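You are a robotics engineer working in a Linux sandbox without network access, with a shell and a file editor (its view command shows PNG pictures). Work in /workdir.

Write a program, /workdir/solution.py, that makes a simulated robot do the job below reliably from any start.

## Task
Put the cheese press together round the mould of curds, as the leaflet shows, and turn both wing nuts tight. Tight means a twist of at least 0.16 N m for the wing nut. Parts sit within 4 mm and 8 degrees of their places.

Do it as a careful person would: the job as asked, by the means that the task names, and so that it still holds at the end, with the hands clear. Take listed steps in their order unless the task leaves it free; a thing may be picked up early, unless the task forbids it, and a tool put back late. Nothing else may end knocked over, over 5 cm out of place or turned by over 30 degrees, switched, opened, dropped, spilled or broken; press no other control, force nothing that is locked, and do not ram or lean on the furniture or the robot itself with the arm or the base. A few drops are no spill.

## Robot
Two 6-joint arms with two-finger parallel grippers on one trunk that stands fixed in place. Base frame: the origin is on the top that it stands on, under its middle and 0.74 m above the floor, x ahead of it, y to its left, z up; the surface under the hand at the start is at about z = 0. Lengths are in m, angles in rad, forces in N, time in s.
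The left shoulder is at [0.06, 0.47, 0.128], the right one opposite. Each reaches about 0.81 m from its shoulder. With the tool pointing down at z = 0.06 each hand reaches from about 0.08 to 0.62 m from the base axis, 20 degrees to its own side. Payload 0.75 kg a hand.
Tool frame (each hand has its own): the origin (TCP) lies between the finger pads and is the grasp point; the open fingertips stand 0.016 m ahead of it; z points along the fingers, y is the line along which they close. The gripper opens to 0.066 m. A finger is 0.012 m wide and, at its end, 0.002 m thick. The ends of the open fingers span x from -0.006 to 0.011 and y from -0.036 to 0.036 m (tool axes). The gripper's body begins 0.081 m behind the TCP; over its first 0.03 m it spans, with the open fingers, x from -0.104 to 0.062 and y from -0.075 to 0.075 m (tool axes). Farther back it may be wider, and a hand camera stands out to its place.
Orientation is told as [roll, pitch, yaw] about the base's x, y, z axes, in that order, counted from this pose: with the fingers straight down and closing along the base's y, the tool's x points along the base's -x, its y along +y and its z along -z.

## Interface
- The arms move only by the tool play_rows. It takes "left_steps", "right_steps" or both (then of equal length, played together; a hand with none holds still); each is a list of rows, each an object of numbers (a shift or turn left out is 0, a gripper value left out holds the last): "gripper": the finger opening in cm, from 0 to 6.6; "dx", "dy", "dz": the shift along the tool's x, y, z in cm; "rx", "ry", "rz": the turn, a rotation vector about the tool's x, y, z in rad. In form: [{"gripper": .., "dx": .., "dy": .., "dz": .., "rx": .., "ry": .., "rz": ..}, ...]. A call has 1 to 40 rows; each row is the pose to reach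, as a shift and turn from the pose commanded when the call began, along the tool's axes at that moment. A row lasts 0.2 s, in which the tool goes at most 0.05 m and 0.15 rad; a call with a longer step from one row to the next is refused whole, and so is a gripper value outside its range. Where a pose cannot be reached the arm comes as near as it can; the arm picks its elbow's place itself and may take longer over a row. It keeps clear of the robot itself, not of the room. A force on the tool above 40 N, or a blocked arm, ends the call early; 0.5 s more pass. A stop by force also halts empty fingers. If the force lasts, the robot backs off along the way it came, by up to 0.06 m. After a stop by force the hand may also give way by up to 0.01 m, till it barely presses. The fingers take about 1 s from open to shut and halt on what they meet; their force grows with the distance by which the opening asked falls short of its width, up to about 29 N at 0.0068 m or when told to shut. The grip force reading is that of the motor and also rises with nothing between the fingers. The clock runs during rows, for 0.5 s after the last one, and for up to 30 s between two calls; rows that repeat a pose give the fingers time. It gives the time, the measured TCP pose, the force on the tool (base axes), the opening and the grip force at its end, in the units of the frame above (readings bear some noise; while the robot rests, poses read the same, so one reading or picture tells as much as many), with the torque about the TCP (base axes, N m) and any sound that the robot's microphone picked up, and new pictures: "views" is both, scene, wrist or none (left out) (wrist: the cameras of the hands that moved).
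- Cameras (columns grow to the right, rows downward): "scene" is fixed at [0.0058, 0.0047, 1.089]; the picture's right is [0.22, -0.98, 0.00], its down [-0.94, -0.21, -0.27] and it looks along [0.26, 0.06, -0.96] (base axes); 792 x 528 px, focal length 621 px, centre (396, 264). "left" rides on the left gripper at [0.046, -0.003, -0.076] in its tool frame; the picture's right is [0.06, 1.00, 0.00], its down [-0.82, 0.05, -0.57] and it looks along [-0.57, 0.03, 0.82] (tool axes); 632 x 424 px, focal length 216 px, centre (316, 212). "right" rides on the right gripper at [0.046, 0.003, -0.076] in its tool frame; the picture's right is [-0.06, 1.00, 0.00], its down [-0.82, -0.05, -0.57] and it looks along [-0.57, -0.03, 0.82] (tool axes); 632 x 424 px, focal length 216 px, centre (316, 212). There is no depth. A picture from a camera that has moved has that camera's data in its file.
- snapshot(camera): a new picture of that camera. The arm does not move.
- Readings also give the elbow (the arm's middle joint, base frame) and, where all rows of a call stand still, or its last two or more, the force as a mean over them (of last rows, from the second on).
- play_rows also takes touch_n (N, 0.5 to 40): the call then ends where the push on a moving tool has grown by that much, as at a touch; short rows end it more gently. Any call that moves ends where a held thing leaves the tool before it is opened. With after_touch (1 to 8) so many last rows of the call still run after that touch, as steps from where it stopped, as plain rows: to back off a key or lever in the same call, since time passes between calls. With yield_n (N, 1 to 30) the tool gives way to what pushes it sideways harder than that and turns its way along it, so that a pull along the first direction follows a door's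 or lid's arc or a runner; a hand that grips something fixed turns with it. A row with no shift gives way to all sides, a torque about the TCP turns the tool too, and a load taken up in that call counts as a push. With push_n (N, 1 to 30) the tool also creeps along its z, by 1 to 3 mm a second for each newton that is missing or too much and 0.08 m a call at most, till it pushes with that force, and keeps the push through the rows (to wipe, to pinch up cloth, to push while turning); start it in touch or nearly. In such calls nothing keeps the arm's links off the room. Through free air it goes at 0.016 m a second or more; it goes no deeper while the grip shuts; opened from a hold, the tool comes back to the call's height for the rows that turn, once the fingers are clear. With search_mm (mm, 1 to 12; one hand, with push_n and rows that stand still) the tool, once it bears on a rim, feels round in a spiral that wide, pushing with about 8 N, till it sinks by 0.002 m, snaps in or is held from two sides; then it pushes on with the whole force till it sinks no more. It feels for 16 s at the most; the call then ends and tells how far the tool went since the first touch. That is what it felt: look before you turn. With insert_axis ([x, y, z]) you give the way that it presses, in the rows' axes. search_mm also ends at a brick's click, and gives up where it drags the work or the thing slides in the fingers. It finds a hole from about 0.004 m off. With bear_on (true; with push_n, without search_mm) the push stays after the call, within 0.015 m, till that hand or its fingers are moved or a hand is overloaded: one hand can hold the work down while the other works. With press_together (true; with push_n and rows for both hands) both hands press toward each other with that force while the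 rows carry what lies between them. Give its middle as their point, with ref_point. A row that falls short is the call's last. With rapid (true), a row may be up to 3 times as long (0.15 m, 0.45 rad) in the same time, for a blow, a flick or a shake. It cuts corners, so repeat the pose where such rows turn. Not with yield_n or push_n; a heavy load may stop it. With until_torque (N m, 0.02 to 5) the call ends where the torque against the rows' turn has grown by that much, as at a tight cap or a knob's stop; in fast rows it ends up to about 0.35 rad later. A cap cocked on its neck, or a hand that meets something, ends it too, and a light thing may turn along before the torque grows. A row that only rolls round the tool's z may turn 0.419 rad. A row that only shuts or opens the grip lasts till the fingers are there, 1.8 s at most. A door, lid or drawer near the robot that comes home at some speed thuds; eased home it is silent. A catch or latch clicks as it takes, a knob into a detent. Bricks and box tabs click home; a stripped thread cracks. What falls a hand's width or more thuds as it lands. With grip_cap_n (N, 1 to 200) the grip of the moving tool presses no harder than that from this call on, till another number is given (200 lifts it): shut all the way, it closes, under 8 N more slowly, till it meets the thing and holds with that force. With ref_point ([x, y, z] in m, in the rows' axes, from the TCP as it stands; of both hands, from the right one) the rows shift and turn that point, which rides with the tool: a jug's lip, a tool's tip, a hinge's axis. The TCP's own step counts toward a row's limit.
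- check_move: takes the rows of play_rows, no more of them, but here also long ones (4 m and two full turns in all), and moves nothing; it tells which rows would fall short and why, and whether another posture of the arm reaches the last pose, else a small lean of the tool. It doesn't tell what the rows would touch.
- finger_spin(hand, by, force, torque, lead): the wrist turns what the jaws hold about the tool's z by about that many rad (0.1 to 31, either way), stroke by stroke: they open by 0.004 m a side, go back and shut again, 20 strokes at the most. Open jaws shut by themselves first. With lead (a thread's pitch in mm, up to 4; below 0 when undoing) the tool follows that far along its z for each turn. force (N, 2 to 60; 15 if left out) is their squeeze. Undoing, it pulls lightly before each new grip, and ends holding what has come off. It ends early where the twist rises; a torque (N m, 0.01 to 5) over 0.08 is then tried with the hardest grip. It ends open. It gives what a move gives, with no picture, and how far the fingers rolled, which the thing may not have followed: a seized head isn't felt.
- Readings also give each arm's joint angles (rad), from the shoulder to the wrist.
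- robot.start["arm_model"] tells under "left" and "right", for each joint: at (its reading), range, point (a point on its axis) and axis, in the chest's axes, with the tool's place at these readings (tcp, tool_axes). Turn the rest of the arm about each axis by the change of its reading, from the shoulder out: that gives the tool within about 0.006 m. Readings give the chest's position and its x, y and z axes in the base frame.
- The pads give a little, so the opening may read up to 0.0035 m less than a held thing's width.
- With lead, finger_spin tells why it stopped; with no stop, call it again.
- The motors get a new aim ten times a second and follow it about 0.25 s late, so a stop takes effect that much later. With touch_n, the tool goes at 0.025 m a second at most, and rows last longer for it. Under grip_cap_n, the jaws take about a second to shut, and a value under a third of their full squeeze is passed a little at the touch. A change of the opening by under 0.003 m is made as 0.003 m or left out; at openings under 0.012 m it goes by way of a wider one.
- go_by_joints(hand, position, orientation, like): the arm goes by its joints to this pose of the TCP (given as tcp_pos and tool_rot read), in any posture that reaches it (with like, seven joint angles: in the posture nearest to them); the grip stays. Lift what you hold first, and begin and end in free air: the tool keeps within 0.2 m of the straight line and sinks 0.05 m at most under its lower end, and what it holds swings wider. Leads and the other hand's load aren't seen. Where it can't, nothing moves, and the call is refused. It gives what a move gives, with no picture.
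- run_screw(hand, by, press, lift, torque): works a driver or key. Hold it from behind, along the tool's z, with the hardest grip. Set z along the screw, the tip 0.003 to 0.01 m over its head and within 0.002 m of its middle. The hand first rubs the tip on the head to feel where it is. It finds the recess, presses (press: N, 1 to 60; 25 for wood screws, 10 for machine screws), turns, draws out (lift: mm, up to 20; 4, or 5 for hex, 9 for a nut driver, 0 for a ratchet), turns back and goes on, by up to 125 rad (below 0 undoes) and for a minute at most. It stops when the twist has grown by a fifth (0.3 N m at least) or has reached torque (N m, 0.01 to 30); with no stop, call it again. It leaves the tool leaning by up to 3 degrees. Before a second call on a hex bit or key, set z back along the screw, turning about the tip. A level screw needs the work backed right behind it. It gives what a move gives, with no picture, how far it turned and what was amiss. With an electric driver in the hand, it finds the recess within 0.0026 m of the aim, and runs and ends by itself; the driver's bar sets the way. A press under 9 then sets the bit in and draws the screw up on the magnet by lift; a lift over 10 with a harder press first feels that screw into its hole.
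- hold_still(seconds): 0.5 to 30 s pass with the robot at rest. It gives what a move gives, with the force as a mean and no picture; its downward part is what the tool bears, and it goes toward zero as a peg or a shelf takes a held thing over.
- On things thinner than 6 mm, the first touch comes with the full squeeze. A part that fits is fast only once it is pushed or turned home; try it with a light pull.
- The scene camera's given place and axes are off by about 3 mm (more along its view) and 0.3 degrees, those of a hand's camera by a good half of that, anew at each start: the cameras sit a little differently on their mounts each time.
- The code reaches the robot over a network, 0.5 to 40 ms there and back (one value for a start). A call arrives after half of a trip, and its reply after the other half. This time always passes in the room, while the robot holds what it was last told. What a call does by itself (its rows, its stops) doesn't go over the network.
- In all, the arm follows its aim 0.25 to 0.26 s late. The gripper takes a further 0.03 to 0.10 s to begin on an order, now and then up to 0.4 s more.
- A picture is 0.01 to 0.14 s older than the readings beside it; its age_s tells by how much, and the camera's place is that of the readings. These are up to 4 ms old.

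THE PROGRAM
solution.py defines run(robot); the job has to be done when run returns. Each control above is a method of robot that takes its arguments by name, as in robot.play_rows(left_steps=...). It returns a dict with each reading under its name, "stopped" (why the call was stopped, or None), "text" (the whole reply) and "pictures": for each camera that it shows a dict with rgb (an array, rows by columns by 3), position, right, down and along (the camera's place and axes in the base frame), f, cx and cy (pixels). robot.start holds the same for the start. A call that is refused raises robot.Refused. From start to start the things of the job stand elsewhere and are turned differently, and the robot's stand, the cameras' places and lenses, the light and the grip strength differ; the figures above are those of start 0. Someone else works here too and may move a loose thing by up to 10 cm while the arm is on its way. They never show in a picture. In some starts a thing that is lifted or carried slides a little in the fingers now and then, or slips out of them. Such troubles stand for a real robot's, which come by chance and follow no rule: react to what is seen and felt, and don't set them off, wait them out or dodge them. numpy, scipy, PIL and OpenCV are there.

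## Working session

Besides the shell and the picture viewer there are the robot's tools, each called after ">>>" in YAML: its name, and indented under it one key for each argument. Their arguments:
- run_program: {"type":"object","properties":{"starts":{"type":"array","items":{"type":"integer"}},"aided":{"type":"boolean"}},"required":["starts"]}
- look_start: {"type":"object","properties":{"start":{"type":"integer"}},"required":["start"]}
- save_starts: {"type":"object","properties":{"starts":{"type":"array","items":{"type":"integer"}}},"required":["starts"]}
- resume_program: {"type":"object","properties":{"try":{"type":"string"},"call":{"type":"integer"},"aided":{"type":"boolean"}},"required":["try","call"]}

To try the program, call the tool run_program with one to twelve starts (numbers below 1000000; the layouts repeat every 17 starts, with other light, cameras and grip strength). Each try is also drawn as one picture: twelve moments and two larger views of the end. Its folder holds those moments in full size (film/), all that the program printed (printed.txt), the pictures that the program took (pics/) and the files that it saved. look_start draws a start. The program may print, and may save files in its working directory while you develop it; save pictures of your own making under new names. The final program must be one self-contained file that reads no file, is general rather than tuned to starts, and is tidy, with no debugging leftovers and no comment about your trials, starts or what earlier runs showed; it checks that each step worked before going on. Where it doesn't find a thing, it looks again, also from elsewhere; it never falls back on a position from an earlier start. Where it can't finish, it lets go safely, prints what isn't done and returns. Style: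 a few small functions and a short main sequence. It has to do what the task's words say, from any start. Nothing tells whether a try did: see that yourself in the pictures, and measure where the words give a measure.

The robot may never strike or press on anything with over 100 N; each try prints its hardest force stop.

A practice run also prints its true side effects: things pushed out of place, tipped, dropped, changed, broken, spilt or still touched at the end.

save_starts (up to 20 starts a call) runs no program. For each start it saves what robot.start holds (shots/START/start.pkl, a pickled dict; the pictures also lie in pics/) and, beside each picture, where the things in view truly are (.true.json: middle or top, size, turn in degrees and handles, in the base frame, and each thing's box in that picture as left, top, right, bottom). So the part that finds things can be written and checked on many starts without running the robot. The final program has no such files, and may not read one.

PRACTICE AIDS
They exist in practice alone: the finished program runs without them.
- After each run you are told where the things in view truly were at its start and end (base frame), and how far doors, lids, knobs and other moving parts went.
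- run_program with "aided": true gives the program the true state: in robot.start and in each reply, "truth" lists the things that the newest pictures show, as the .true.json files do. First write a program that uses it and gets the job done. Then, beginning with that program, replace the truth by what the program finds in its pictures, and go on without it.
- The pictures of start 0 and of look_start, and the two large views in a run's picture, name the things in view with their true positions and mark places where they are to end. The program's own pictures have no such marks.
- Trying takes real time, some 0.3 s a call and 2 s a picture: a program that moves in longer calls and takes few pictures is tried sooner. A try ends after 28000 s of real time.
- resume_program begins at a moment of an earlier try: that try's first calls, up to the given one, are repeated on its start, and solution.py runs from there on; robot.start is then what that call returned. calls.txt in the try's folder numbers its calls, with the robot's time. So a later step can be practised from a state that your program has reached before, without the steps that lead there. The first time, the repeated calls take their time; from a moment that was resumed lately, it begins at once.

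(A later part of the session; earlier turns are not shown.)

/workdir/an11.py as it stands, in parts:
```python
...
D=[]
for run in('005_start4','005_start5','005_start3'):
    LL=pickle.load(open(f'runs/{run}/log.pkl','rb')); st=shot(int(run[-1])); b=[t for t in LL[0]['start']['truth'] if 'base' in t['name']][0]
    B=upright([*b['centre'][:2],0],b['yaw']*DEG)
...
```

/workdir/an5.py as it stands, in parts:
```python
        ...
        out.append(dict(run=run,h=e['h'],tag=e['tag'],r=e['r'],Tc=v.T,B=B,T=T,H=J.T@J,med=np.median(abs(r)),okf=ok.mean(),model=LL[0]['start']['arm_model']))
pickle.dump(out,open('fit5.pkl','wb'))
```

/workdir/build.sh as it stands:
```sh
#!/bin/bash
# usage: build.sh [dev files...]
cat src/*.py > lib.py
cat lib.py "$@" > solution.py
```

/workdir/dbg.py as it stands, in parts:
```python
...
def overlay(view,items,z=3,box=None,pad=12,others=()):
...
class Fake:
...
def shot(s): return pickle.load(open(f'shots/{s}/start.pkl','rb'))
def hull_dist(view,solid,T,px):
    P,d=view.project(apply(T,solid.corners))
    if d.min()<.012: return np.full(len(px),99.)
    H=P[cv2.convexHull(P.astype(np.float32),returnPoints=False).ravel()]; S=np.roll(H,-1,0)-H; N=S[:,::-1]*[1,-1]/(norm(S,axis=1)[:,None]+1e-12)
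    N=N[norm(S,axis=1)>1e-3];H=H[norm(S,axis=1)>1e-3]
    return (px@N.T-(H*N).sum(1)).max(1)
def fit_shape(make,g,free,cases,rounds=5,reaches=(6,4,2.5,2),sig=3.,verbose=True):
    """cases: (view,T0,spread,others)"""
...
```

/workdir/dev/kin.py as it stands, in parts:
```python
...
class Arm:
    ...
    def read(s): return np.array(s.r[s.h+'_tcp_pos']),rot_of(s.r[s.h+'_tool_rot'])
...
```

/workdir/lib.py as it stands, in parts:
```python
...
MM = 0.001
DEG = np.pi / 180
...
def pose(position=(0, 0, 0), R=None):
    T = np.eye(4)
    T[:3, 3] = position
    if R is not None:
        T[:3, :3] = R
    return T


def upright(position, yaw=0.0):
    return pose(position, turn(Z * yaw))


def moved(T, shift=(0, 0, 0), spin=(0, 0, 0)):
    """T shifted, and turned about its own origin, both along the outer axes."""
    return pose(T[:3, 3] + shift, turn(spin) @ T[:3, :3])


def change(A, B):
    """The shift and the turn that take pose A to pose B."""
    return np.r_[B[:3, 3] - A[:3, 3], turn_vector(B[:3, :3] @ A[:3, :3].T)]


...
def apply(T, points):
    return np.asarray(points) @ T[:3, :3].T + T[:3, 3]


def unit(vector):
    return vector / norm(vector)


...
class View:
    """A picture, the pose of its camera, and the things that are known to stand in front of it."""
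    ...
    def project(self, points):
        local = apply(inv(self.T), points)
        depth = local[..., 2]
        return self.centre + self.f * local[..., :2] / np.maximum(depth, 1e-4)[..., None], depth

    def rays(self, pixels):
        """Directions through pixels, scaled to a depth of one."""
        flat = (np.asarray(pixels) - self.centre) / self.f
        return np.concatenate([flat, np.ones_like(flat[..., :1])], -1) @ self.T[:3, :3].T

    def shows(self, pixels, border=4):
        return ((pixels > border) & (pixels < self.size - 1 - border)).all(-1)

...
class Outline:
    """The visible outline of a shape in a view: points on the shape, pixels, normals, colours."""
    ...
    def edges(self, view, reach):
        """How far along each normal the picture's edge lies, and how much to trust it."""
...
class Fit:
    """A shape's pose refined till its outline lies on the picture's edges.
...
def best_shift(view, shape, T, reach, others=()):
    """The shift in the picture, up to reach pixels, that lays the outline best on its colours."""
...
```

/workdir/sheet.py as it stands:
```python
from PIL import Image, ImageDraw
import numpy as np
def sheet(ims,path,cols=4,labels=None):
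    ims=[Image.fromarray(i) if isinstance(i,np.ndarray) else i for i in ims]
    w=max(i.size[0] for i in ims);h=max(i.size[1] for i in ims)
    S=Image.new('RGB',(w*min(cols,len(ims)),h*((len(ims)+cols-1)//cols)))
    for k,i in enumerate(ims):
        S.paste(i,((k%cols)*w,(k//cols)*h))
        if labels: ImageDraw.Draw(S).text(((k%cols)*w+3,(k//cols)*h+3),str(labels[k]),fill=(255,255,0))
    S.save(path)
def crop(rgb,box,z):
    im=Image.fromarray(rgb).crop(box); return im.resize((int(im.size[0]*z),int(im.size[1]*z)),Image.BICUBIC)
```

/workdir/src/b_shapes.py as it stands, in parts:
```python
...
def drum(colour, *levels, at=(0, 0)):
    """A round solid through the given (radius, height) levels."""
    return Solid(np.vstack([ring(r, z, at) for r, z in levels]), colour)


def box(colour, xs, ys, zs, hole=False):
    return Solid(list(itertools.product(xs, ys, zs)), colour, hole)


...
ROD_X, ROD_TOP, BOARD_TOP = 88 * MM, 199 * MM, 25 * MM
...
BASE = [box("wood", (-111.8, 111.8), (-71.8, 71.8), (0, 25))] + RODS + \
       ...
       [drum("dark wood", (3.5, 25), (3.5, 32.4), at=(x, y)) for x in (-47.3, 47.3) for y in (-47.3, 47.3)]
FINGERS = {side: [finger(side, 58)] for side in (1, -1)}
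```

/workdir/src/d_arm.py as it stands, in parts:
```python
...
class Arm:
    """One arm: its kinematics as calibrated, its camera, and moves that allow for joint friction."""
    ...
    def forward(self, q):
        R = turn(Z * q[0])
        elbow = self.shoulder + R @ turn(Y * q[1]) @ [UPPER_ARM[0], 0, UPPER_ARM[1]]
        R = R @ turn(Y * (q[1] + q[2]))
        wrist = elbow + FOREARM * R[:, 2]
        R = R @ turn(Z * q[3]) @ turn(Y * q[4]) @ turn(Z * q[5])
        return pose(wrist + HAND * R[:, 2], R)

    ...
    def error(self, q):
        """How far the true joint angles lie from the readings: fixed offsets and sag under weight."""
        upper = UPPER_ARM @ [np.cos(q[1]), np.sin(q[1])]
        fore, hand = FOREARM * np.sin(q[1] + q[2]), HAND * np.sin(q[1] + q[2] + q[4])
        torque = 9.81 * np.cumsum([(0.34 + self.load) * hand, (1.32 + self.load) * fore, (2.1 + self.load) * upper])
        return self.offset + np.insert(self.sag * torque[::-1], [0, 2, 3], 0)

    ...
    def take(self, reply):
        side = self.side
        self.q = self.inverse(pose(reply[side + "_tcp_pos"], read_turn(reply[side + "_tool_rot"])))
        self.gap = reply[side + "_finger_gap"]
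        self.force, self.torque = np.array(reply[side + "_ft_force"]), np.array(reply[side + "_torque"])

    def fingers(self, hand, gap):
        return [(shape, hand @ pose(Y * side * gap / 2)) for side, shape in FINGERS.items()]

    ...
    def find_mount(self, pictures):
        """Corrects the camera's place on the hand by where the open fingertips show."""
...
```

```bash
cd /workdir; cat > an13.py <<'EOF'
from dbg import *
def bundle(arms,obs,B,m0,extra):
    pre=[np.linalg.cholesky(inv(inv(o['I']+np.eye(6))+np.diag([.0003]*3+[.001]*3)**2)).T for o in obs]
    n=21
    def errs(x):
        Bx=moved(B,[*x[:2],0],Z*x[2])
        for i,a in enumerate(arms):
            y=x[3+n*i:3+n*i+n]; a.offset=y[:6]; a.sag=y[6:9]+[.003,.005,.005]; a.mount=moved(m0[i],y[9:12],y[12:15]); a.back=y[15:21]
        E=[]
        for o in obs:
            a=o['a']; a.q=o['q']; E.append(change(a.forward(a.q+a.error(a.q)+a.back*o['way'])@a.mount@o['T'],Bx))
        return np.array(E),Bx
    sig=np.r_[.01,.01,.03,np.tile([.04]*6+[.01]*3+[.0007]*3+[.003]*3+[.005*extra+1e-6]*6,2)]
    f=lambda x:np.r_[np.einsum('nij,nj->ni',pre,errs(x)[0]).ravel(),x/sig]
    r=least_squares(f,np.zeros(len(sig)),loss='soft_l1',x_scale=sig,max_nfev=40,ftol=1e-4); E,Bx=errs(r.x); return r.x,E,Bx,r
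for run in('005_start4','005_start5','005_start3'):
    LL=pickle.load(open(f'runs/{run}/log.pkl','rb')); st=shot(int(run[-1])); b=[t for t in LL[0]['start']['truth'] if 'base' in t['name']][0]
    B0=B=upright([*b['centre'][:2],0],b['yaw']*DEG)
    arms=[Arm(Fake(st),h) for h in('left','right')]
    for a in arms: a.find_mount([e['pic'] for e in LL if 'pic' in e and e.get('h')==a.side][:5])
    m0=[a.mount.copy() for a in arms]
    for rnd in range(3):
        obs=[]
        for a in arms:
            ql=a.q
            for e in [e for e in LL if 'pic' in e and e.get('h')==a.side]:
                a.take(e['r']); H=a.hand; v=View(e['pic'],H@a.mount,a.fingers(H,.066),a.table); T=B
                way=np.sign(a.q-ql)*(abs(a.q-ql)>.002); ql=a.q
                if rnd==0:
                    sh=best_shift(v,BASE[:1],B,40); c=v.project(B[:3,3])[0]; r0,r1=unit(v.rays(c)),unit(v.rays(c+sh))
                    T=moved(v.T,spin=np.cross(r0,r1))@inv(v.T)@B
                f=Fit(v,BASE,T,[.015]*3+[.05]*3,reaches=(12,8,5,3,2,2) if rnd==0 else (4,3,2,2))
                if f.support>.55 and f.count>120: obs.append(dict(a=a,q=a.q.copy(),T=inv(v.T)@f.T,I=f.information,way=way,tag=e['tag']))
        x,E,B,r=bundle(arms,obs,B0,m0,rnd==2)
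        if rnd:
          for i,a in enumerate(arms):
            k=[o['a'] is a for o in obs];y=x[3+21*i:]
            print(run[-1],a.side[0],np.degrees(a.offset),'sag',a.sag*1e3,'m',y[9:12]*1e3,y[12:15]*1e3,'back',a.back*1e3,'res',np.median(abs(E[k,:3]),0)*1e3,np.degrees(np.median(abs(E[k,3:]),0)))
          print('   ',x[:3]*1e3,'cost',r.cost/len(obs))
EOF
time python3 an13.py | sed 's/  */ /g'
```

```text
4 l [-1.25 1.33 -0.52 2.65 -0.2 -2.52] sag [-1.41 -1.85 -0.85] m [ 1.6 -0.33 -0.13] [-2.48 -0.61 0.07] back [-0. 0. 0. 0. -0. 0.] res [0.29 0.45 0.48] [0.23 0.24 0.04]
4 r [-1.86 -0.33 -4.23 3.46 1.53 -0.29] sag [ 1.01 20.83 -35.41] m [-0.41 -1.2 -1.61] [-1.08 5.97 0.47] back [ 0. 0. -0. 0. 0. 0.] res [0.44 0.63 0.96] [0.14 0.24 0.04]
 [ 0.79 -2.84 -13.92] cost 8.659514274263314
4 l [-1.31 1.36 -1.1 2.63 -0.17 -2.49] sag [-1.32 0.45 -3.71] m [ 1.55 -0.25 -0.33] [-2.33 -0.46 0.01] back [-0.01 0.05 -0.58 0.2 -0.89 0.21] res [0.24 0.46 0.51] [0.23 0.25 0.04]
4 r [-1.92 -0.32 -3.26 3.54 1.52 -0.28] sag [ 1.1 16.73 -30.36] m [ 0.24 -1. -2.43] [-0.86 4.34 0.46] back [-0.07 0.9 0.99 0.2 1. 0.26] res [0.6 0.77 0.53] [0.15 0.26 0.07]
 [ 0.36 -3.32 -15.21] cost 8.743562799888247
5 l [ 1.1 0.61 1. -2.02 0.33 -1.06] sag [-0.62 -5.16 12.45] m [ 0.42 -0.51 0.17] [-3.5 1.89 0.24] back [-0. 0. 0. 0. -0. -0.] res [0.29 0.29 0.37] [0.24 0.09 0.06]
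5 r [ 1.16 -0.32 1.81 -2.66 -2.23 -0.41] sag [ 0.38 -5.17 10.89] m [ 1.08 -0.08 0.23] [ 3.68 -2.28 0.05] back [-0. 0. -0. -0. 0. -0.] res [0.23 0.35 0.45] [0.21 0.19 0.09]
 [ 2.26 -1.95 14.6 ] cost 5.966910484212981
5 l [ 1.11 0.86 0.38 -2.01 0.49 -1.05] sag [-0.72 -3.62 10.93] m [ 0.56 -0.76 -0.19] [-4.29 1.57 0.33] back [-0.12 0.08 -0.08 0.04 -0.33 -0.09] res [0.23 0.36 0.35] [0.2 0.08 0.05]
5 r [ 1.13 -0.2 1.6 -2.66 -2.16 -0.4 ] sag [ 0.25 -4.66 10.59] m [ 1.09 -0.19 0.18] [ 3.25 -2.6 0.14] back [-0.3 0.42 0.21 -0.45 -0.09 -0.26] res [0.23 0.38 0.46] [0.25 0.18 0.08]
 [ 2.56 -2.02 14.14] cost 6.147257857227492
3 l [-0.05 -0.05 2.22 -1.02 -1.01 3.58] sag [-0.35 -7.68 9.31] m [ 0.36 -0.2 0.34] [-1.12 0.66 0.33] back [ 0. -0. 0. -0. 0. 0.] res [0.33 0.48 1.08] [0.21 0.18 0.12]
3 r [-1.11 -0.62 -0.19 2.15 0.85 -1.02] sag [ 1.24 4.01 -3.36] m [ 1.39 1.11 -0.06] [ 4.68 1.67 -0.61] back [ 0. -0. 0. -0. -0. 0.] res [0.3 0.27 0.81] [0.11 0.08 0.1 ]
 [ 0.12 -2.86 -8.58] cost 6.4031839966071225
3 l [-0.08 0.01 2.14 -1. -0.98 3.56] sag [-0.4 -7.69 10.98] m [ 0.41 -0.11 0.39] [-0.99 0.82 0.26] back [ 0.33 0.19 0.31 -0.13 0.26 -0.04] res [0.38 0.48 1.17] [0.23 0.17 0.12]
3 r [-1.11 -0.74 0.14 2.13 0.8 -1.01] sag [1.4 2.87 0.11] m [1.34 0.98 0.03] [ 4.2 1.99 -0.59] back [ 0.12 -0.65 -0.01 -0.15 0.02 0.73] res [0.3 0.33 0.6 ] [0.15 0.08 0.09]
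 [ 0.1 -3.05 -8.64] cost 6.3647993659419235
real	1m20.514s
user	1m35.718s
sys	0m0.688s
```

```bash
cd /workdir; cat > an14.py <<'EOF'
from dbg import *
O=pickle.load(open('fit5.pkl','rb'))
run='005_start5';LL=pickle.load(open(f'runs/{run}/log.pkl','rb')); st=shot(5)
E=[e for e in LL if 'pic' in e and 'h' in e]; O=[o for o in O if o['run']==run]
ims=[]
for i,(e,o) in enumerate(zip(E,O)):
    if i%5: continue
    a=Arm(Fake(st),e['h']); a.take(e['r']); H=a.hand; v=View(e['pic'],H@a.mount,a.fingers(H,.066),a.table)
    T=v.T@o['T']; f=Fit(v,BASE,T,[.015]*3+[.05]*3,reaches=(4,3,2,2)); d=change(T,f.T)
    print(i,'%.2f %.2f'%(o['med'],f.support),f.count,d[:3]*1e3,np.degrees(d[3:]))
    if i in(5,45): ims.append(overlay(v,[(BASE,f.T)],z=780))
sheet(ims,'v/a.png',2)
EOF
python3 an14.py
```

```text
0 0.20 0.17 175 [ 2.18  0.04 -1.27] [ 0.1  -0.76 -0.4 ]
5 0.17 0.75 249 [-0.01 -0.01 -0.13] [-0.03  0.02  0.01]
10 0.28 0.23 220 [ 0.07 -0.02 -0.13] [-0.06 -0.11 -0.18]
15 0.52 0.23 206 [ 2.68 -0.34  1.4 ] [-0.1  -0.28  0.97]
20 0.18 0.73 339 [-0.02  0.05 -0.32] [-0.1  -0.06  0.04]
25 0.15 0.76 209 [-0.17 -0.03  0.32] [0.24 0.33 0.09]
30 0.15 0.70 379 [-0.01 -0.14  0.09] [ 0.47 -0.09 -0.  ]
35 0.24 0.65 248 [ 0.04  0.08 -0.25] [ 0.05 -0.14 -0.01]
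40 0.15 0.76 279 [ 0.01 -0.08  0.09] [-0.18  0.03  0.02]
45 0.17 0.80 208 [-0.31 -0.08  0.39] [ 0.1  -0.01  0.06]
50 0.27 0.66 296 [-0.36 -0.61  0.73] [-0.22  0.12 -0.08]
55 0.13 0.74 342 [-0.01 -0.21 -0.29] [ 0.29 -0.13 -0.05]
60 0.19 0.74 308 [-0.06 -0.1  -0.28] [ 0.44 -0.39  0.08]
```

View /workdir/v/a.png

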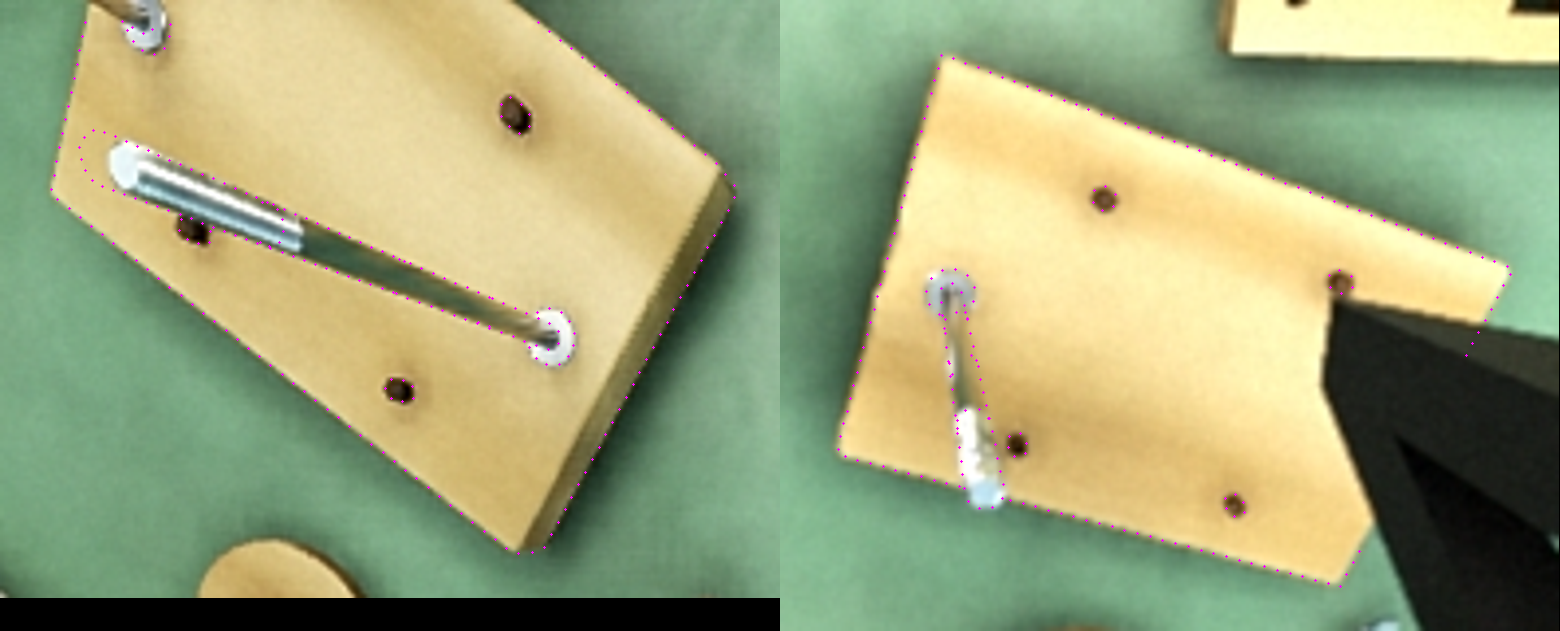

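```bash
cd /workdir; cat > an15.py <<'EOF'
from dbg import *
O=pickle.load(open('fit5.pkl','rb'))
def make(g):
    R=[]
    for x in(-g['rx'],g['rx']):
        R+=[drum(None,(g['r0'],z0),(g['r0'],z1),at=(x,0)) for z0,z1 in((27,70),(70,115),(115,g['th']))]+[drum('steel',(g['r1'],g['th']),(g['r1'],g['top']-.7),(g['r1']-.7,g['top']),at=(x,0)),drum('steel',(g['wr'],g['H']),(g['wr'],g['H']+1.5),at=(x,0))]
    return [box('wood',(-g['L'],g['L']),(-g['W'],g['W']),(0,g['H']))]+R+[drum('dark wood',(g['pr'],g['H']),(g['pr'],g['H']+g['ph']),at=(x*g['p'],y*g['p'])) for x in(-1,1) for y in(-1,1)]
cases=[]
for run in('005_start4','005_start5','005_start3'):
  LL=pickle.load(open(f'runs/{run}/log.pkl','rb')); st=shot(int(run[-1]))
  for i,(e,o) in enumerate(zip([e for e in LL if 'pic' in e and 'h' in e],[o for o in O if o['run']==run])):
    if e['tag']!='base' or o['med']>.25 or o['okf']<.7 or i%2: continue
    a=Arm(Fake(st),e['h']); a.take(e['r']); H=a.hand; v=View(e['pic'],H@a.mount,a.fingers(H,.066),a.table)
    if Fit(v,BASE,v.T@o['T'],[.015]*3+[.05]*3,reaches=(2,)).support>.6: cases.append((v,v.T@o['T'],[.015]*3+[.05]*3,()))
print(len(cases))
g,Ts=fit_shape(make,dict(rx=88,r0=3.8,r1=3.9,th=160,top=194,wr=8.6,H=25,L=111.8,W=71.8,pr=3.5,ph=7.4,p=47.3),['rx','r0','r1','th','top','wr','H','W','pr','ph','p'],cases,7,(4,3,2,2))
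ims=[]
for c,T in zip(cases,Ts):
  for x in(-.088,.088):
    u,d=c[0].project(apply(T,[x,0,.18]))
    if d<.21 and c[0].shows(u,35) and u[1]<200: ims.append(overlay(c[0],[(make(g),T)],z=5,box=(*(u-30).astype(int),*(u+30).astype(int))))
sheet(ims[:10],'v/a.png',5)
EOF
python3 an15.py
```

```text
22
{'rx': 88.55, 'r0': 3.73, 'r1': 3.63, 'th': 156.0, 'top': 195.54, 'wr': 8.49, 'H': 25.62, 'W': 71.74, 'pr': 3.42, 'ph': 8.42, 'p': 47.63} sd [0.04 0.03 0.02 0.16 0.17 0.03 0.14 0.02 0.09 0.3  0.07] support [0.67 0.74]
```

View /workdir/v/a.png

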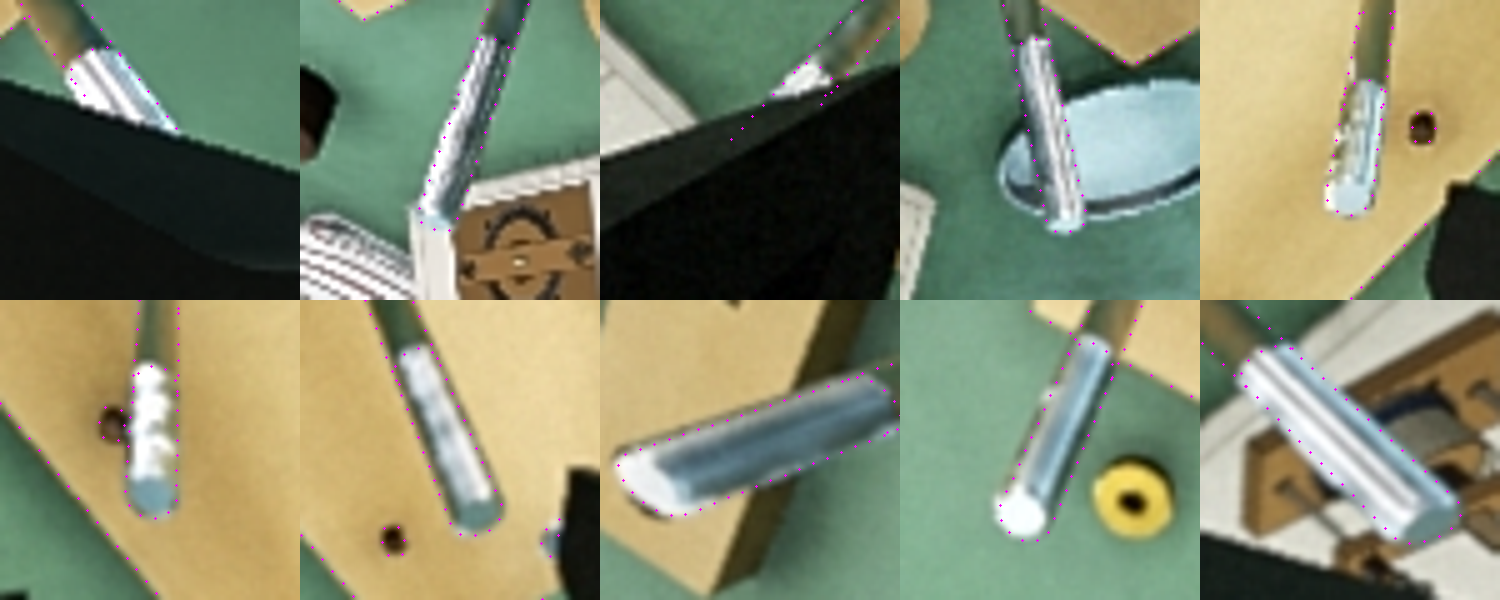

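```bash
cd /workdir; python3 - <<'EOF'
s=open('src/b_shapes.py').read()
a=s.index('ROD_X,'); b=s.index('FINGERS =')
s=s[:a]+'''ROD_X, ROD_TOP, BOARD_TOP = 88.5 * MM, 195.5 * MM, 25.6 * MM
RODS = [drum(None, (3.75, z0), (3.75, z1), at=(x, 0)) for x in (-88.5, 88.5) for z0, z1 in ((27, 70), (70, 115), (115, 156))] + \\
       [drum("steel", (3.7, 156), (3.7, 194.8), (3, 195.5), at=(x, 0)) for x in (-88.5, 88.5)]
BASE = [box("wood", (-111.8, 111.8), (-71.75, 71.75), (0, 25.6))] + RODS + \\
       [drum("steel", (8.5, 25.6), (8.5, 27), at=(x, 0)) for x in (-88.5, 88.5)] + \\
       [drum("dark wood", (3.45, 25.6), (3.45, 33.8), at=(x, y)) for x in (-47.6, 47.6) for y in (-47.6, 47.6)]
'''+s[b:]
open('src/b_shapes.py','w').write(s)
s=open('an13.py').read()
s=s.replace("@a.mount@o['T'],Bx))","@a.mount@pose(o['T'][:3,3]*(1+x[-1]),o['T'][:3,:3]),Bx))").replace("[.005*extra+1e-6]*6,2)]","[.005*extra+1e-6]*6,2),.03]").replace("print('   ',x[:3]*1e3,","print('   ',x[:3]*1e3,'scale %.4f'%x[-1],").replace("if rnd:","if rnd==2:")
s=s.replace("T=B\n","T=B\n").replace("if rnd==0:\n                    sh","if True:\n                    sh").replace("best_shift(v,BASE[:1],B,40)","best_shift(v,BASE[:1],B,8 if rnd else 40)").replace("else (4,3,2,2)","else (6,4,3,2,2)")
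open('an13.py','w').write(s)
EOF
./build.sh; time python3 an13.py | sed 's/  */ /g'
```

```text
4 l [-1.55 -0.08 -0.85 2.56 -0.69 -2.51] sag [0.16 3.92 5.31] m [1.35 0.47 4.18] [-1.13 -1.9 -0.53] back [ 0.01 -0.16 -1.01 -0.13 -1.05 0.07] res [0.35 0.32 0.67] [0.17 0.12 0.09]
4 r [-1.81 -2.03 2.02 3.62 0.46 -0.11] sag [1.87 1.01 2.58] m [0.53 0.34 3.13] [ 0.89 2.21 -0.25] back [-0.02 0.56 0.59 -0.28 0.56 0.15] res [0.36 0.56 0.34] [0.12 0.07 0.12]
 [ -2.62 -4. -18.2 ] scale -0.0052 cost 8.101977252826533
5 l [ 1.25 -0.18 0.98 -2.11 0.19 -0.96] sag [ 0.28 -2.56 10.77] m [ 1.15 -0.62 1.39] [-3.98 -1.2 0.28] back [-0.21 0.01 -0.2 -0.31 -0.33 -0.32] res [0.2 0.31 0.19] [0.09 0.06 0.06]
5 r [ 1.28 -0.69 0.84 -2.66 -2.29 -0.3 ] sag [ 0.52 -0.5 14.32] m [0.49 0.11 2.78] [ 4.47 -1.94 -0.09] back [-0.32 0.31 -0.07 -0.59 0.03 -0.78] res [0.34 0.48 0.31] [0.09 0.07 0.09]
 [ 1.9 -0.48 15.11] scale -0.0011 cost 4.255010047109477
3 l [ 0.18 -0.77 2.89 -1.1 -1.31 3.49] sag [ 0.55 -8.35 14.06] m [ 1.43 -0.93 1.93] [-2.91 -2.75 0.62] back [ 0.44 -0.16 -0.23 -0.08 -0.15 -0.4 ] res [0.26 0.33 0.43] [0.13 0.11 0.17]
3 r [-1.15 -1.05 1.76 2.17 0.08 -1.28] sag [ 0.94 -1.23 3.85] m [1.71 0. 2.18] [ 0.55 0.29 -0.09] back [ 0.19 -0.25 0.19 -0.1 0.32 0.56] res [0.16 0.26 0.26] [0.06 0.06 0.12]
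 [ 0.99 -1.5 -3.93] scale -0.0023 cost 4.969557085897311
real	1m29.266s
user	1m44.950s
sys	0m0.815s
```

```bash
cd /workdir; cat > an16.py <<'EOF'
from dbg import *
import sys
src=open('an15.py').read(); exec(src[src.index('def make'):src.index('cases=[]')])
g=dict(rx=88.3,r0=3.75,r1=3.7,th=156,top=195.3,wr=8.5,H=25.3,L=111.8,W=71.75,pr=3.45,ph=8,p=47.5); free=['rx','top','th','H','L','W','p','ph']
shape=make(g); alt=[make({**g,k:g[k]+.05}) for k in free]
O=pickle.load(open('fit5.pkl','rb')); out=[]
for run in('005_start4','005_start5','005_start3'):
  LL=pickle.load(open(f'runs/{run}/log.pkl','rb')); st=shot(int(run[-1]))
  arms={h:Arm(Fake(st),h) for h in('left','right')}
  for a in arms.values(): a.find_mount([e['pic'] for e in LL if 'pic' in e and e.get('h')==a.side][:5])
  for i,(e,o) in enumerate(zip([e for e in LL if 'pic' in e and 'h' in e],[o for o in O if o['run']==run])):
    a=arms[e['h']]; a.take(e['r']); H=a.hand; v=View(e['pic'],H@a.mount,a.fingers(H,.066),a.table)
    f=Fit(v,shape,v.T@o['T'],[.015]*3+[.05]*3,reaches=(4,3,2,2)); T=f.T
    if f.support<.62: continue
    ol=Outline(v,shape,T); off,tr=ol.edges(v,2); px=ol.pixels+off[:,None]*ol.normals
    idx=np.abs([hull_dist(v,s,T,ol.pixels) for s in shape]).argmin(0)
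    def res(sh,T):
        r=np.zeros(len(px))
        for j in set(idx): r[idx==j]=hull_dist(v,sh[j],T,px[idx==j])
        return r
    r=res(shape,T); w=np.sqrt(tr/(1+(r/.5)**2))/.4
    J=[(res(shape,T@moved(np.eye(4),d[:3],d[3:]))-r)/1e-5 for d in np.eye(6)*1e-5]+[(res(s,T)-r)/.05 for s in alt]
    v.f+=.1; J.append((res(shape,T)-r)/.1); v.f-=.1
    J.append((idx==0)*1.)
    J=np.array(J+[r]).T*w[:,None]
    out.append(dict(run=run,h=e['h'],q=a.q.copy(),mount=a.mount,T=inv(v.T)@T,R=np.linalg.qr(J)[1],B=o['B'],tag=e['tag'],i=i))
pickle.dump((g,free,out),open('fit16.pkl','wb'))
EOF
python3 an16.py; cat > an17.py <<'EOF'
from dbg import *
g,free,out=pickle.load(open('fit16.pkl','rb'))
keys=sorted({(o['run'],o['h']) for o in out}); arms={k:Arm(Fake(shot(int(k[0][-1]))),k[1]) for k in keys}
G=len(free)+2
def solve(sh_sig,sag_sig,verbose=True):
    n=21; sig=np.r_[[1]*len(free),2,.3,[.01]*3,np.tile([.003,.003,.01],3),np.tile([.04]*6+[sag_sig]*3+[.0007]*3+[.003]*3+[sh_sig]*3+[sh_sig*2]*3,6)]+1e-9
    def one(o,x):
        i=keys.index((o['run'],o['h'])); y=x[G+12+n*i:][:n]; a=arms[keys[i]]; a.offset=y[:6]; a.sag=x[G:G+3]+y[6:9]; a.q=o['q']; b=x[G+3+3*(i//2):][:3]
        Hh=a.hand; S=pose(a.shoulder); Hh=S@moved(np.eye(4),y[15:18],y[18:21]*[1,1,0])@inv(S)@Hh
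        Tp=inv(Hh@moved(o['mount'],y[9:12],y[12:15]))@moved(o['B'],[*b[:2],0],Z*b[2])
        return np.r_[change(np.eye(4),inv(o['T'])@Tp),x[:G],1]
    x=np.zeros(len(sig))
    for it in range(7):
        Hs=np.diag(1/sig**2);bs=x/sig**2;C=[]
        for o in out:
            i=keys.index((o['run'],o['h'])); I=[*range(G+3),*range(G+3+3*(i//2),G+6+3*(i//2)),*range(G+12+n*i,G+12+n*i+n)]
            d=one(o,x); J=np.zeros((len(d),len(x)))
            for j in I: e=x.copy(); e[j]+=1e-6; J[:,j]=(one(o,e)-d)/1e-6
            r=o['R']@d; c=(r[:6]**2).sum(); C.append(c); w=1/(1+c/30) if it>1 else 1; J=o['R']@J; Hs+=w*J.T@J; bs+=w*J.T@r
        x-=np.linalg.solve(Hs,bs)
    print('chi2',np.percentile(C,[25,50,75,95]),{k:round(float(g[k]+v),2) for k,v in zip(free,x)},'df,bias',x[G-2:G],'sag',x[G:G+3]*1e3,'base',x[G+3:G+12]*1e3)
    if verbose:
      for i,k in enumerate(keys): y=x[G+12+n*i:][:n]; print(k[0][-1],k[1][0],np.degrees(y[:6]),*(y[6:].reshape(-1,3)*1e3))
    return x,[one(o,x)[:6] for o in out]
solve(0,0); x,E=solve(0,.003); solve(.003,0.0)
EOF
time python3 an17.py | sed 's/  */ /g'
```

```text
chi2 [ 34.47 79.42 183.24 558.43] {'rx': 88.04, 'top': 195.63, 'th': 156.39, 'H': 25.55, 'L': 111.86, 'W': 72.07, 'p': 47.37, 'ph': 8.41} df,bias [0.18 0.35] sag [ 0.37 -3.26 9.37] base [ 1.75 -0.54 -6.78 -2.22 0.38 -15.36 1.87 0.21 16.45]
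3 l [ 0.3 -0.48 1.52 -1.09 -1.11 3.65] [ 0. -0. -0.] [ 1.82 -1.34 1.19] [-4.89 -2.97 1.34] [-0. 0. -0.] [0. 0. 0.]
3 r [-1.15 -0.39 1.67 2.14 0.23 -1.18] [ 0. -0. -0.] [1.14 0.18 1.12] [ 0.45 1.8 -0.23] [ 0. -0. -0.] [-0. -0. 0.]
4 l [-1.27 -0.29 1.15 2.73 -0.69 -2.41] [-0. 0. 0.] [0.91 0.39 1.14] [-0.71 0.02 -0.59] [-0. 0. -0.] [-0. 0. 0.]
4 r [-1.68 -0.17 1.17 3.73 1.22 -0.02] [0. 0. 0.] [0.8 0.56 1.13] [ 1.71 1.31 -0.44] [ 0. -0. -0.] [-0. -0. 0.]
5 l [ 1.21 -0.21 1.15 -2.04 0.28 -1.04] [-0. 0. 0.] [ 0.41 -0.43 1.27] [-2.2 1.06 0.24] [ 0. -0. -0.] [ 0. -0. 0.]
5 r [ 1.32 -0.26 1.28 -2.72 -2.37 -0.32] [-0. 0. 0.] [0.23 0.38 0.63] [ 3.64 0.33 -0.33] [-0. 0. -0.] [0. 0. 0.]
chi2 [ 36.47 74.74 165.76 391.32] {'rx': 88.01, 'top': 195.57, 'th': 156.36, 'H': 25.53, 'L': 111.87, 'W': 72.07, 'p': 47.37, 'ph': 8.39} df,bias [0.23 0.35] sag [ 0.24 -5.71 12.22] base [ 0.79 0.07 -5.63 -1.98 -0.29 -16.36 2.61 0.06 16.39]
3 l [ 0.23 -0.78 5.4 -1.07 -1.49 3.59] [ 0.21 -12.07 5.3 ] [ 1.77 -1.06 0.41] [-3.12 -3.45 1.11] [-0. 0. -0.] [0. 0. 0.]
3 r [-1.05 -0.4 0.72 2.17 0.34 -1.16] [ 0.32 6.28 -9.51] [1.05 0.28 1.07] [ 1.1 2.07 -0.32] [ 0. -0. -0.] [-0. -0. 0.]
4 l [-1.3 -0.08 1.09 2.72 -0.63 -2.38] [-0.24 1.79 0.9 ] [0.93 0.49 1.71] [-0.52 -0.21 -0.68] [-0. 0. -0.] [-0. 0. 0.]
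4 r [-1.72 -0.39 1.52 3.72 1.16 -0. ] [ 0.42 1.61 -0.67] [0.75 0.58 1.27] [ 1.86 1.45 -0.46] [ 0. -0. -0.] [-0. -0. 0.]
5 l [ 1.33 0.19 1.12 -2.12 0.4 -0.96] [-0.46 1.42 1.36] [ 0.73 -0.37 1.39] [-1.83 -0.14 0.19] [ 0. -0. -0.] [ 0. -0. 0.]
5 r [ 1.25 -0.06 1.55 -2.73 -2.29 -0.37] [-0.23 0.46 3.71] [0.3 0.26 0.95] [ 3.63 0.28 -0.23] [-0. 0. -0.] [0. 0. 0.]
chi2 [ 17.29 36.62 75.67 138.85] {'rx': 88.0, 'top': 194.25, 'th': 155.11, 'H': 24.68, 'L': 111.5, 'W': 71.69, 'p': 47.33, 'ph': 8.55} df,bias [0.1 0.1] sag [ 0.15 -0.18 0.47] base [ 0.03 -0.62 -4.65 -1.93 0.52 -14.5 1.25 -0.88 13.68]
3 l [ 0.02 -0.07 -0.02 -1.07 -0.64 3.4 ] [-0. -0. 0.] [ 1.25 -0.95 -0.56] [-3.57 -2.15 1.03] [-0.73 2.36 -6.25] [-1.57 -0.62 0. ]
3 r [-1. 0.05 0.58 2.42 0.56 -1.07] [-0. 0. 0.] [0.94 0.09 0.49] [ 0.06 1.78 -0.15] [ 0.7 -1.74 -4.29] [ 2.4 -7.74 0. ]
4 l [-1.38 -0.96 -0.13 2.95 -0.31 -2.54] [-0. -0. -0.] [ 0.92 -0.64 0.05] [-3. 0.19 0.26] [-0.48 0.49 -5.57] [ 2.78 17.62 0. ]
4 r [-1.52 0.53 0.25 3.94 1.48 0.07] [-0. 0. 0.] [0.69 0.14 0.17] [ 0.4 1.39 -0.08] [ 2.41 -1.01 -5.73] [ 8.04 -13.57 0. ]
5 l [ 1.07 -0.24 -0.02 -2.16 0.68 -1.12] [ 0. -0. -0.] [ 0.15 -0.54 -0.94] [-3.78 2.03 0.34] [ 0.69 -0.83 -6.4 ] [ 2.27 -1.79 0. ]
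5 r [ 1.08 -0.01 -0.37 -2.81 -1.35 -0.4 ] [ 0. -0. 0.] [ 0.94 0.84 -1.52] [ 5.27 -0.61 -0.69] [-1.95 1.71 -9.66] [6.47 1.09 0. ]
real	0m23.775s
user	0m23.735s
sys	0m0.099s
```

```bash
cd /workdir && ls && cat build.sh && cat src/a_geo.py src/b_shapes.py
```

```text
an1.py
an10.py
an11.py
an12.py
an13.py
an14.py
an15.py
an16.py
an17.py
an2.py
an3.py
an4.py
an5.py
an6.py
an7.py
an8.py
an9.py
build.sh
dbg.py
dev
fit11.pkl
fit16.pkl
fit3.pkl
fit4.pkl
fit5.pkl
lay.py
lib.py
pics
runs
sheet.py
shots
solution.py
src
start0
v
#!/bin/bash
# usage: build.sh [dev files...]
cat src/*.py > lib.py
cat lib.py "$@" > solution.py
"""Puts the cheese press together as its leaflet shows and turns both wing nuts tight.

Every part is modelled as a few convex solids.  The same models serve to find the parts in the
pictures, to calibrate the arms and to plan moves that touch nothing.  Poses are 4 x 4 matrices.
"""
import itertools

import cv2
import numpy as np
from numpy.linalg import inv, norm
from scipy.ndimage import gaussian_filter1d
from scipy.optimize import least_squares
from scipy.spatial import ConvexHull

MM = 0.001
DEG = np.pi / 180
X, Y, Z = np.eye(3)
DOWN = np.diag([-1.0, 1.0, -1.0])


class Setback(Exception):
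    """A step did not work out; it may be tried again."""


# ---------------------------------------------------------------- geometry

def turn(vector):
    return cv2.Rodrigues(np.asarray(vector, float))[0]


def turn_vector(R):
    axis = np.array([R[2, 1] - R[1, 2], R[0, 2] - R[2, 0], R[1, 0] - R[0, 1]]) / 2
    angle = np.arctan2(norm(axis), (np.trace(R) - 1) / 2)
    return cv2.Rodrigues(R)[0].ravel() if angle > 3 else axis / np.sinc(angle / np.pi)


def pose(position=(0, 0, 0), R=None):
    T = np.eye(4)
    T[:3, 3] = position
    if R is not None:
        T[:3, :3] = R
    return T


def upright(position, yaw=0.0):
    return pose(position, turn(Z * yaw))


def moved(T, shift=(0, 0, 0), spin=(0, 0, 0)):
    """T shifted, and turned about its own origin, both along the outer axes."""
    return pose(T[:3, 3] + shift, turn(spin) @ T[:3, :3])


def change(A, B):
    """The shift and the turn that take pose A to pose B."""
    return np.r_[B[:3, 3] - A[:3, 3], turn_vector(B[:3, :3] @ A[:3, :3].T)]


def between(A, B, step=0.03, swing=0.1):
    """Evenly spaced poses after A up to B."""
    d = change(A, B)
    n = int(max(1, np.ceil(norm(d[:3]) / step), np.ceil(norm(d[3:]) / swing)))
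    return [moved(A, d[:3] * k / n, d[3:] * k / n) for k in range(1, n + 1)]


def apply(T, points):
    return np.asarray(points) @ T[:3, :3].T + T[:3, 3]


def unit(vector):
    return vector / norm(vector)


def wrap(angle, period=2 * np.pi):
    return (angle + period / 2) % period - period / 2


def bearing(vector):
    return np.arctan2(vector[1], vector[0])


def lean(T):
    """The angle between a pose's z axis and the vertical."""
    return np.arccos(np.clip(T[2, 2], -1, 1))


def levelled(T, height):
    return upright([T[0, 3], T[1, 3], height], bearing(T[:, 0]))


# ---------------------------------------------------------------- the parts (lengths in mm)

# Colours as log(red / green) and log(blue / green) relative to the table, with their spreads.
COLOURS = {
    "table": (0.0, 0.0, 0.09, 0.08), "wood": (0.42, -0.18, 0.13, 0.16),
    "dark wood": (0.56, -0.05, 0.16, 0.14), "tin": (0.12, 0.22, 0.16, 0.10),
    "blue": (-0.40, 0.70, 0.40, 0.30), "white": (0.27, 0.10, 0.11, 0.13),
    "cream": (0.31, -0.02, 0.10, 0.13), "red": (1.40, 0.08, 0.55, 0.30),
    "brass": (0.36, -0.75, 0.20, 0.42), "steel": (0.20, 0.20, 0.16, 0.12),
}


class Solid:
    """A convex piece of a part.  A hole only shows its outline; it hides and blocks nothing."""

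    def __init__(self, corners, colour=None, hole=False):
        self.corners = np.array(corners, float) * MM
        self.colour, self.hole = colour, hole
        if not hole:
            self.planes = np.unique(ConvexHull(self.corners).equations.round(7), axis=0)


def ring(radius, z, at=(0, 0)):
    a = np.linspace(0, 2 * np.pi, 48 if radius > 20 else 24, endpoint=False)
    return np.c_[at[0] + radius * np.cos(a), at[1] + radius * np.sin(a), z + 0 * a]


def drum(colour, *levels, at=(0, 0)):
    """A round solid through the given (radius, height) levels."""
    return Solid(np.vstack([ring(r, z, at) for r, z in levels]), colour)


def box(colour, xs, ys, zs, hole=False):
    return Solid(list(itertools.product(xs, ys, zs)), colour, hole)


def mouth(colour, radius, z, at=(0, 0)):
    return Solid(ring(radius, z, at), colour, hole=True)


def finger(side, back, gap=0.0):
    """The last part of one finger, from its tip to that far behind the tool's origin."""
    corners = [(PAD_X + x * (7.6 - 0.17 * z), side * (gap / 2 + y * (10.8 - 0.55 * z)), z)
               for x in (-1, 1) for y in (0, 1) for z in (16, -back)]
    return Solid(corners, "black")


PAD_X = 2.5
ROD_X, ROD_TOP, BOARD_TOP = 88.5 * MM, 195.5 * MM, 25.6 * MM
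RODS = [drum(None, (3.75, z0), (3.75, z1), at=(x, 0)) for x in (-88.5, 88.5) for z0, z1 in ((27, 70), (70, 115), (115, 156))] + \
       [drum("steel", (3.7, 156), (3.7, 194.8), (3, 195.5), at=(x, 0)) for x in (-88.5, 88.5)]
BASE = [box("wood", (-111.8, 111.8), (-71.75, 71.75), (0, 25.6))] + RODS + \
       [drum("steel", (8.5, 25.6), (8.5, 27), at=(x, 0)) for x in (-88.5, 88.5)] + \
       [drum("dark wood", (3.45, 25.6), (3.45, 33.8), at=(x, y)) for x in (-47.6, 47.6) for y in (-47.6, 47.6)]
FINGERS = {side: [finger(side, 58)] for side in (1, -1)}
```

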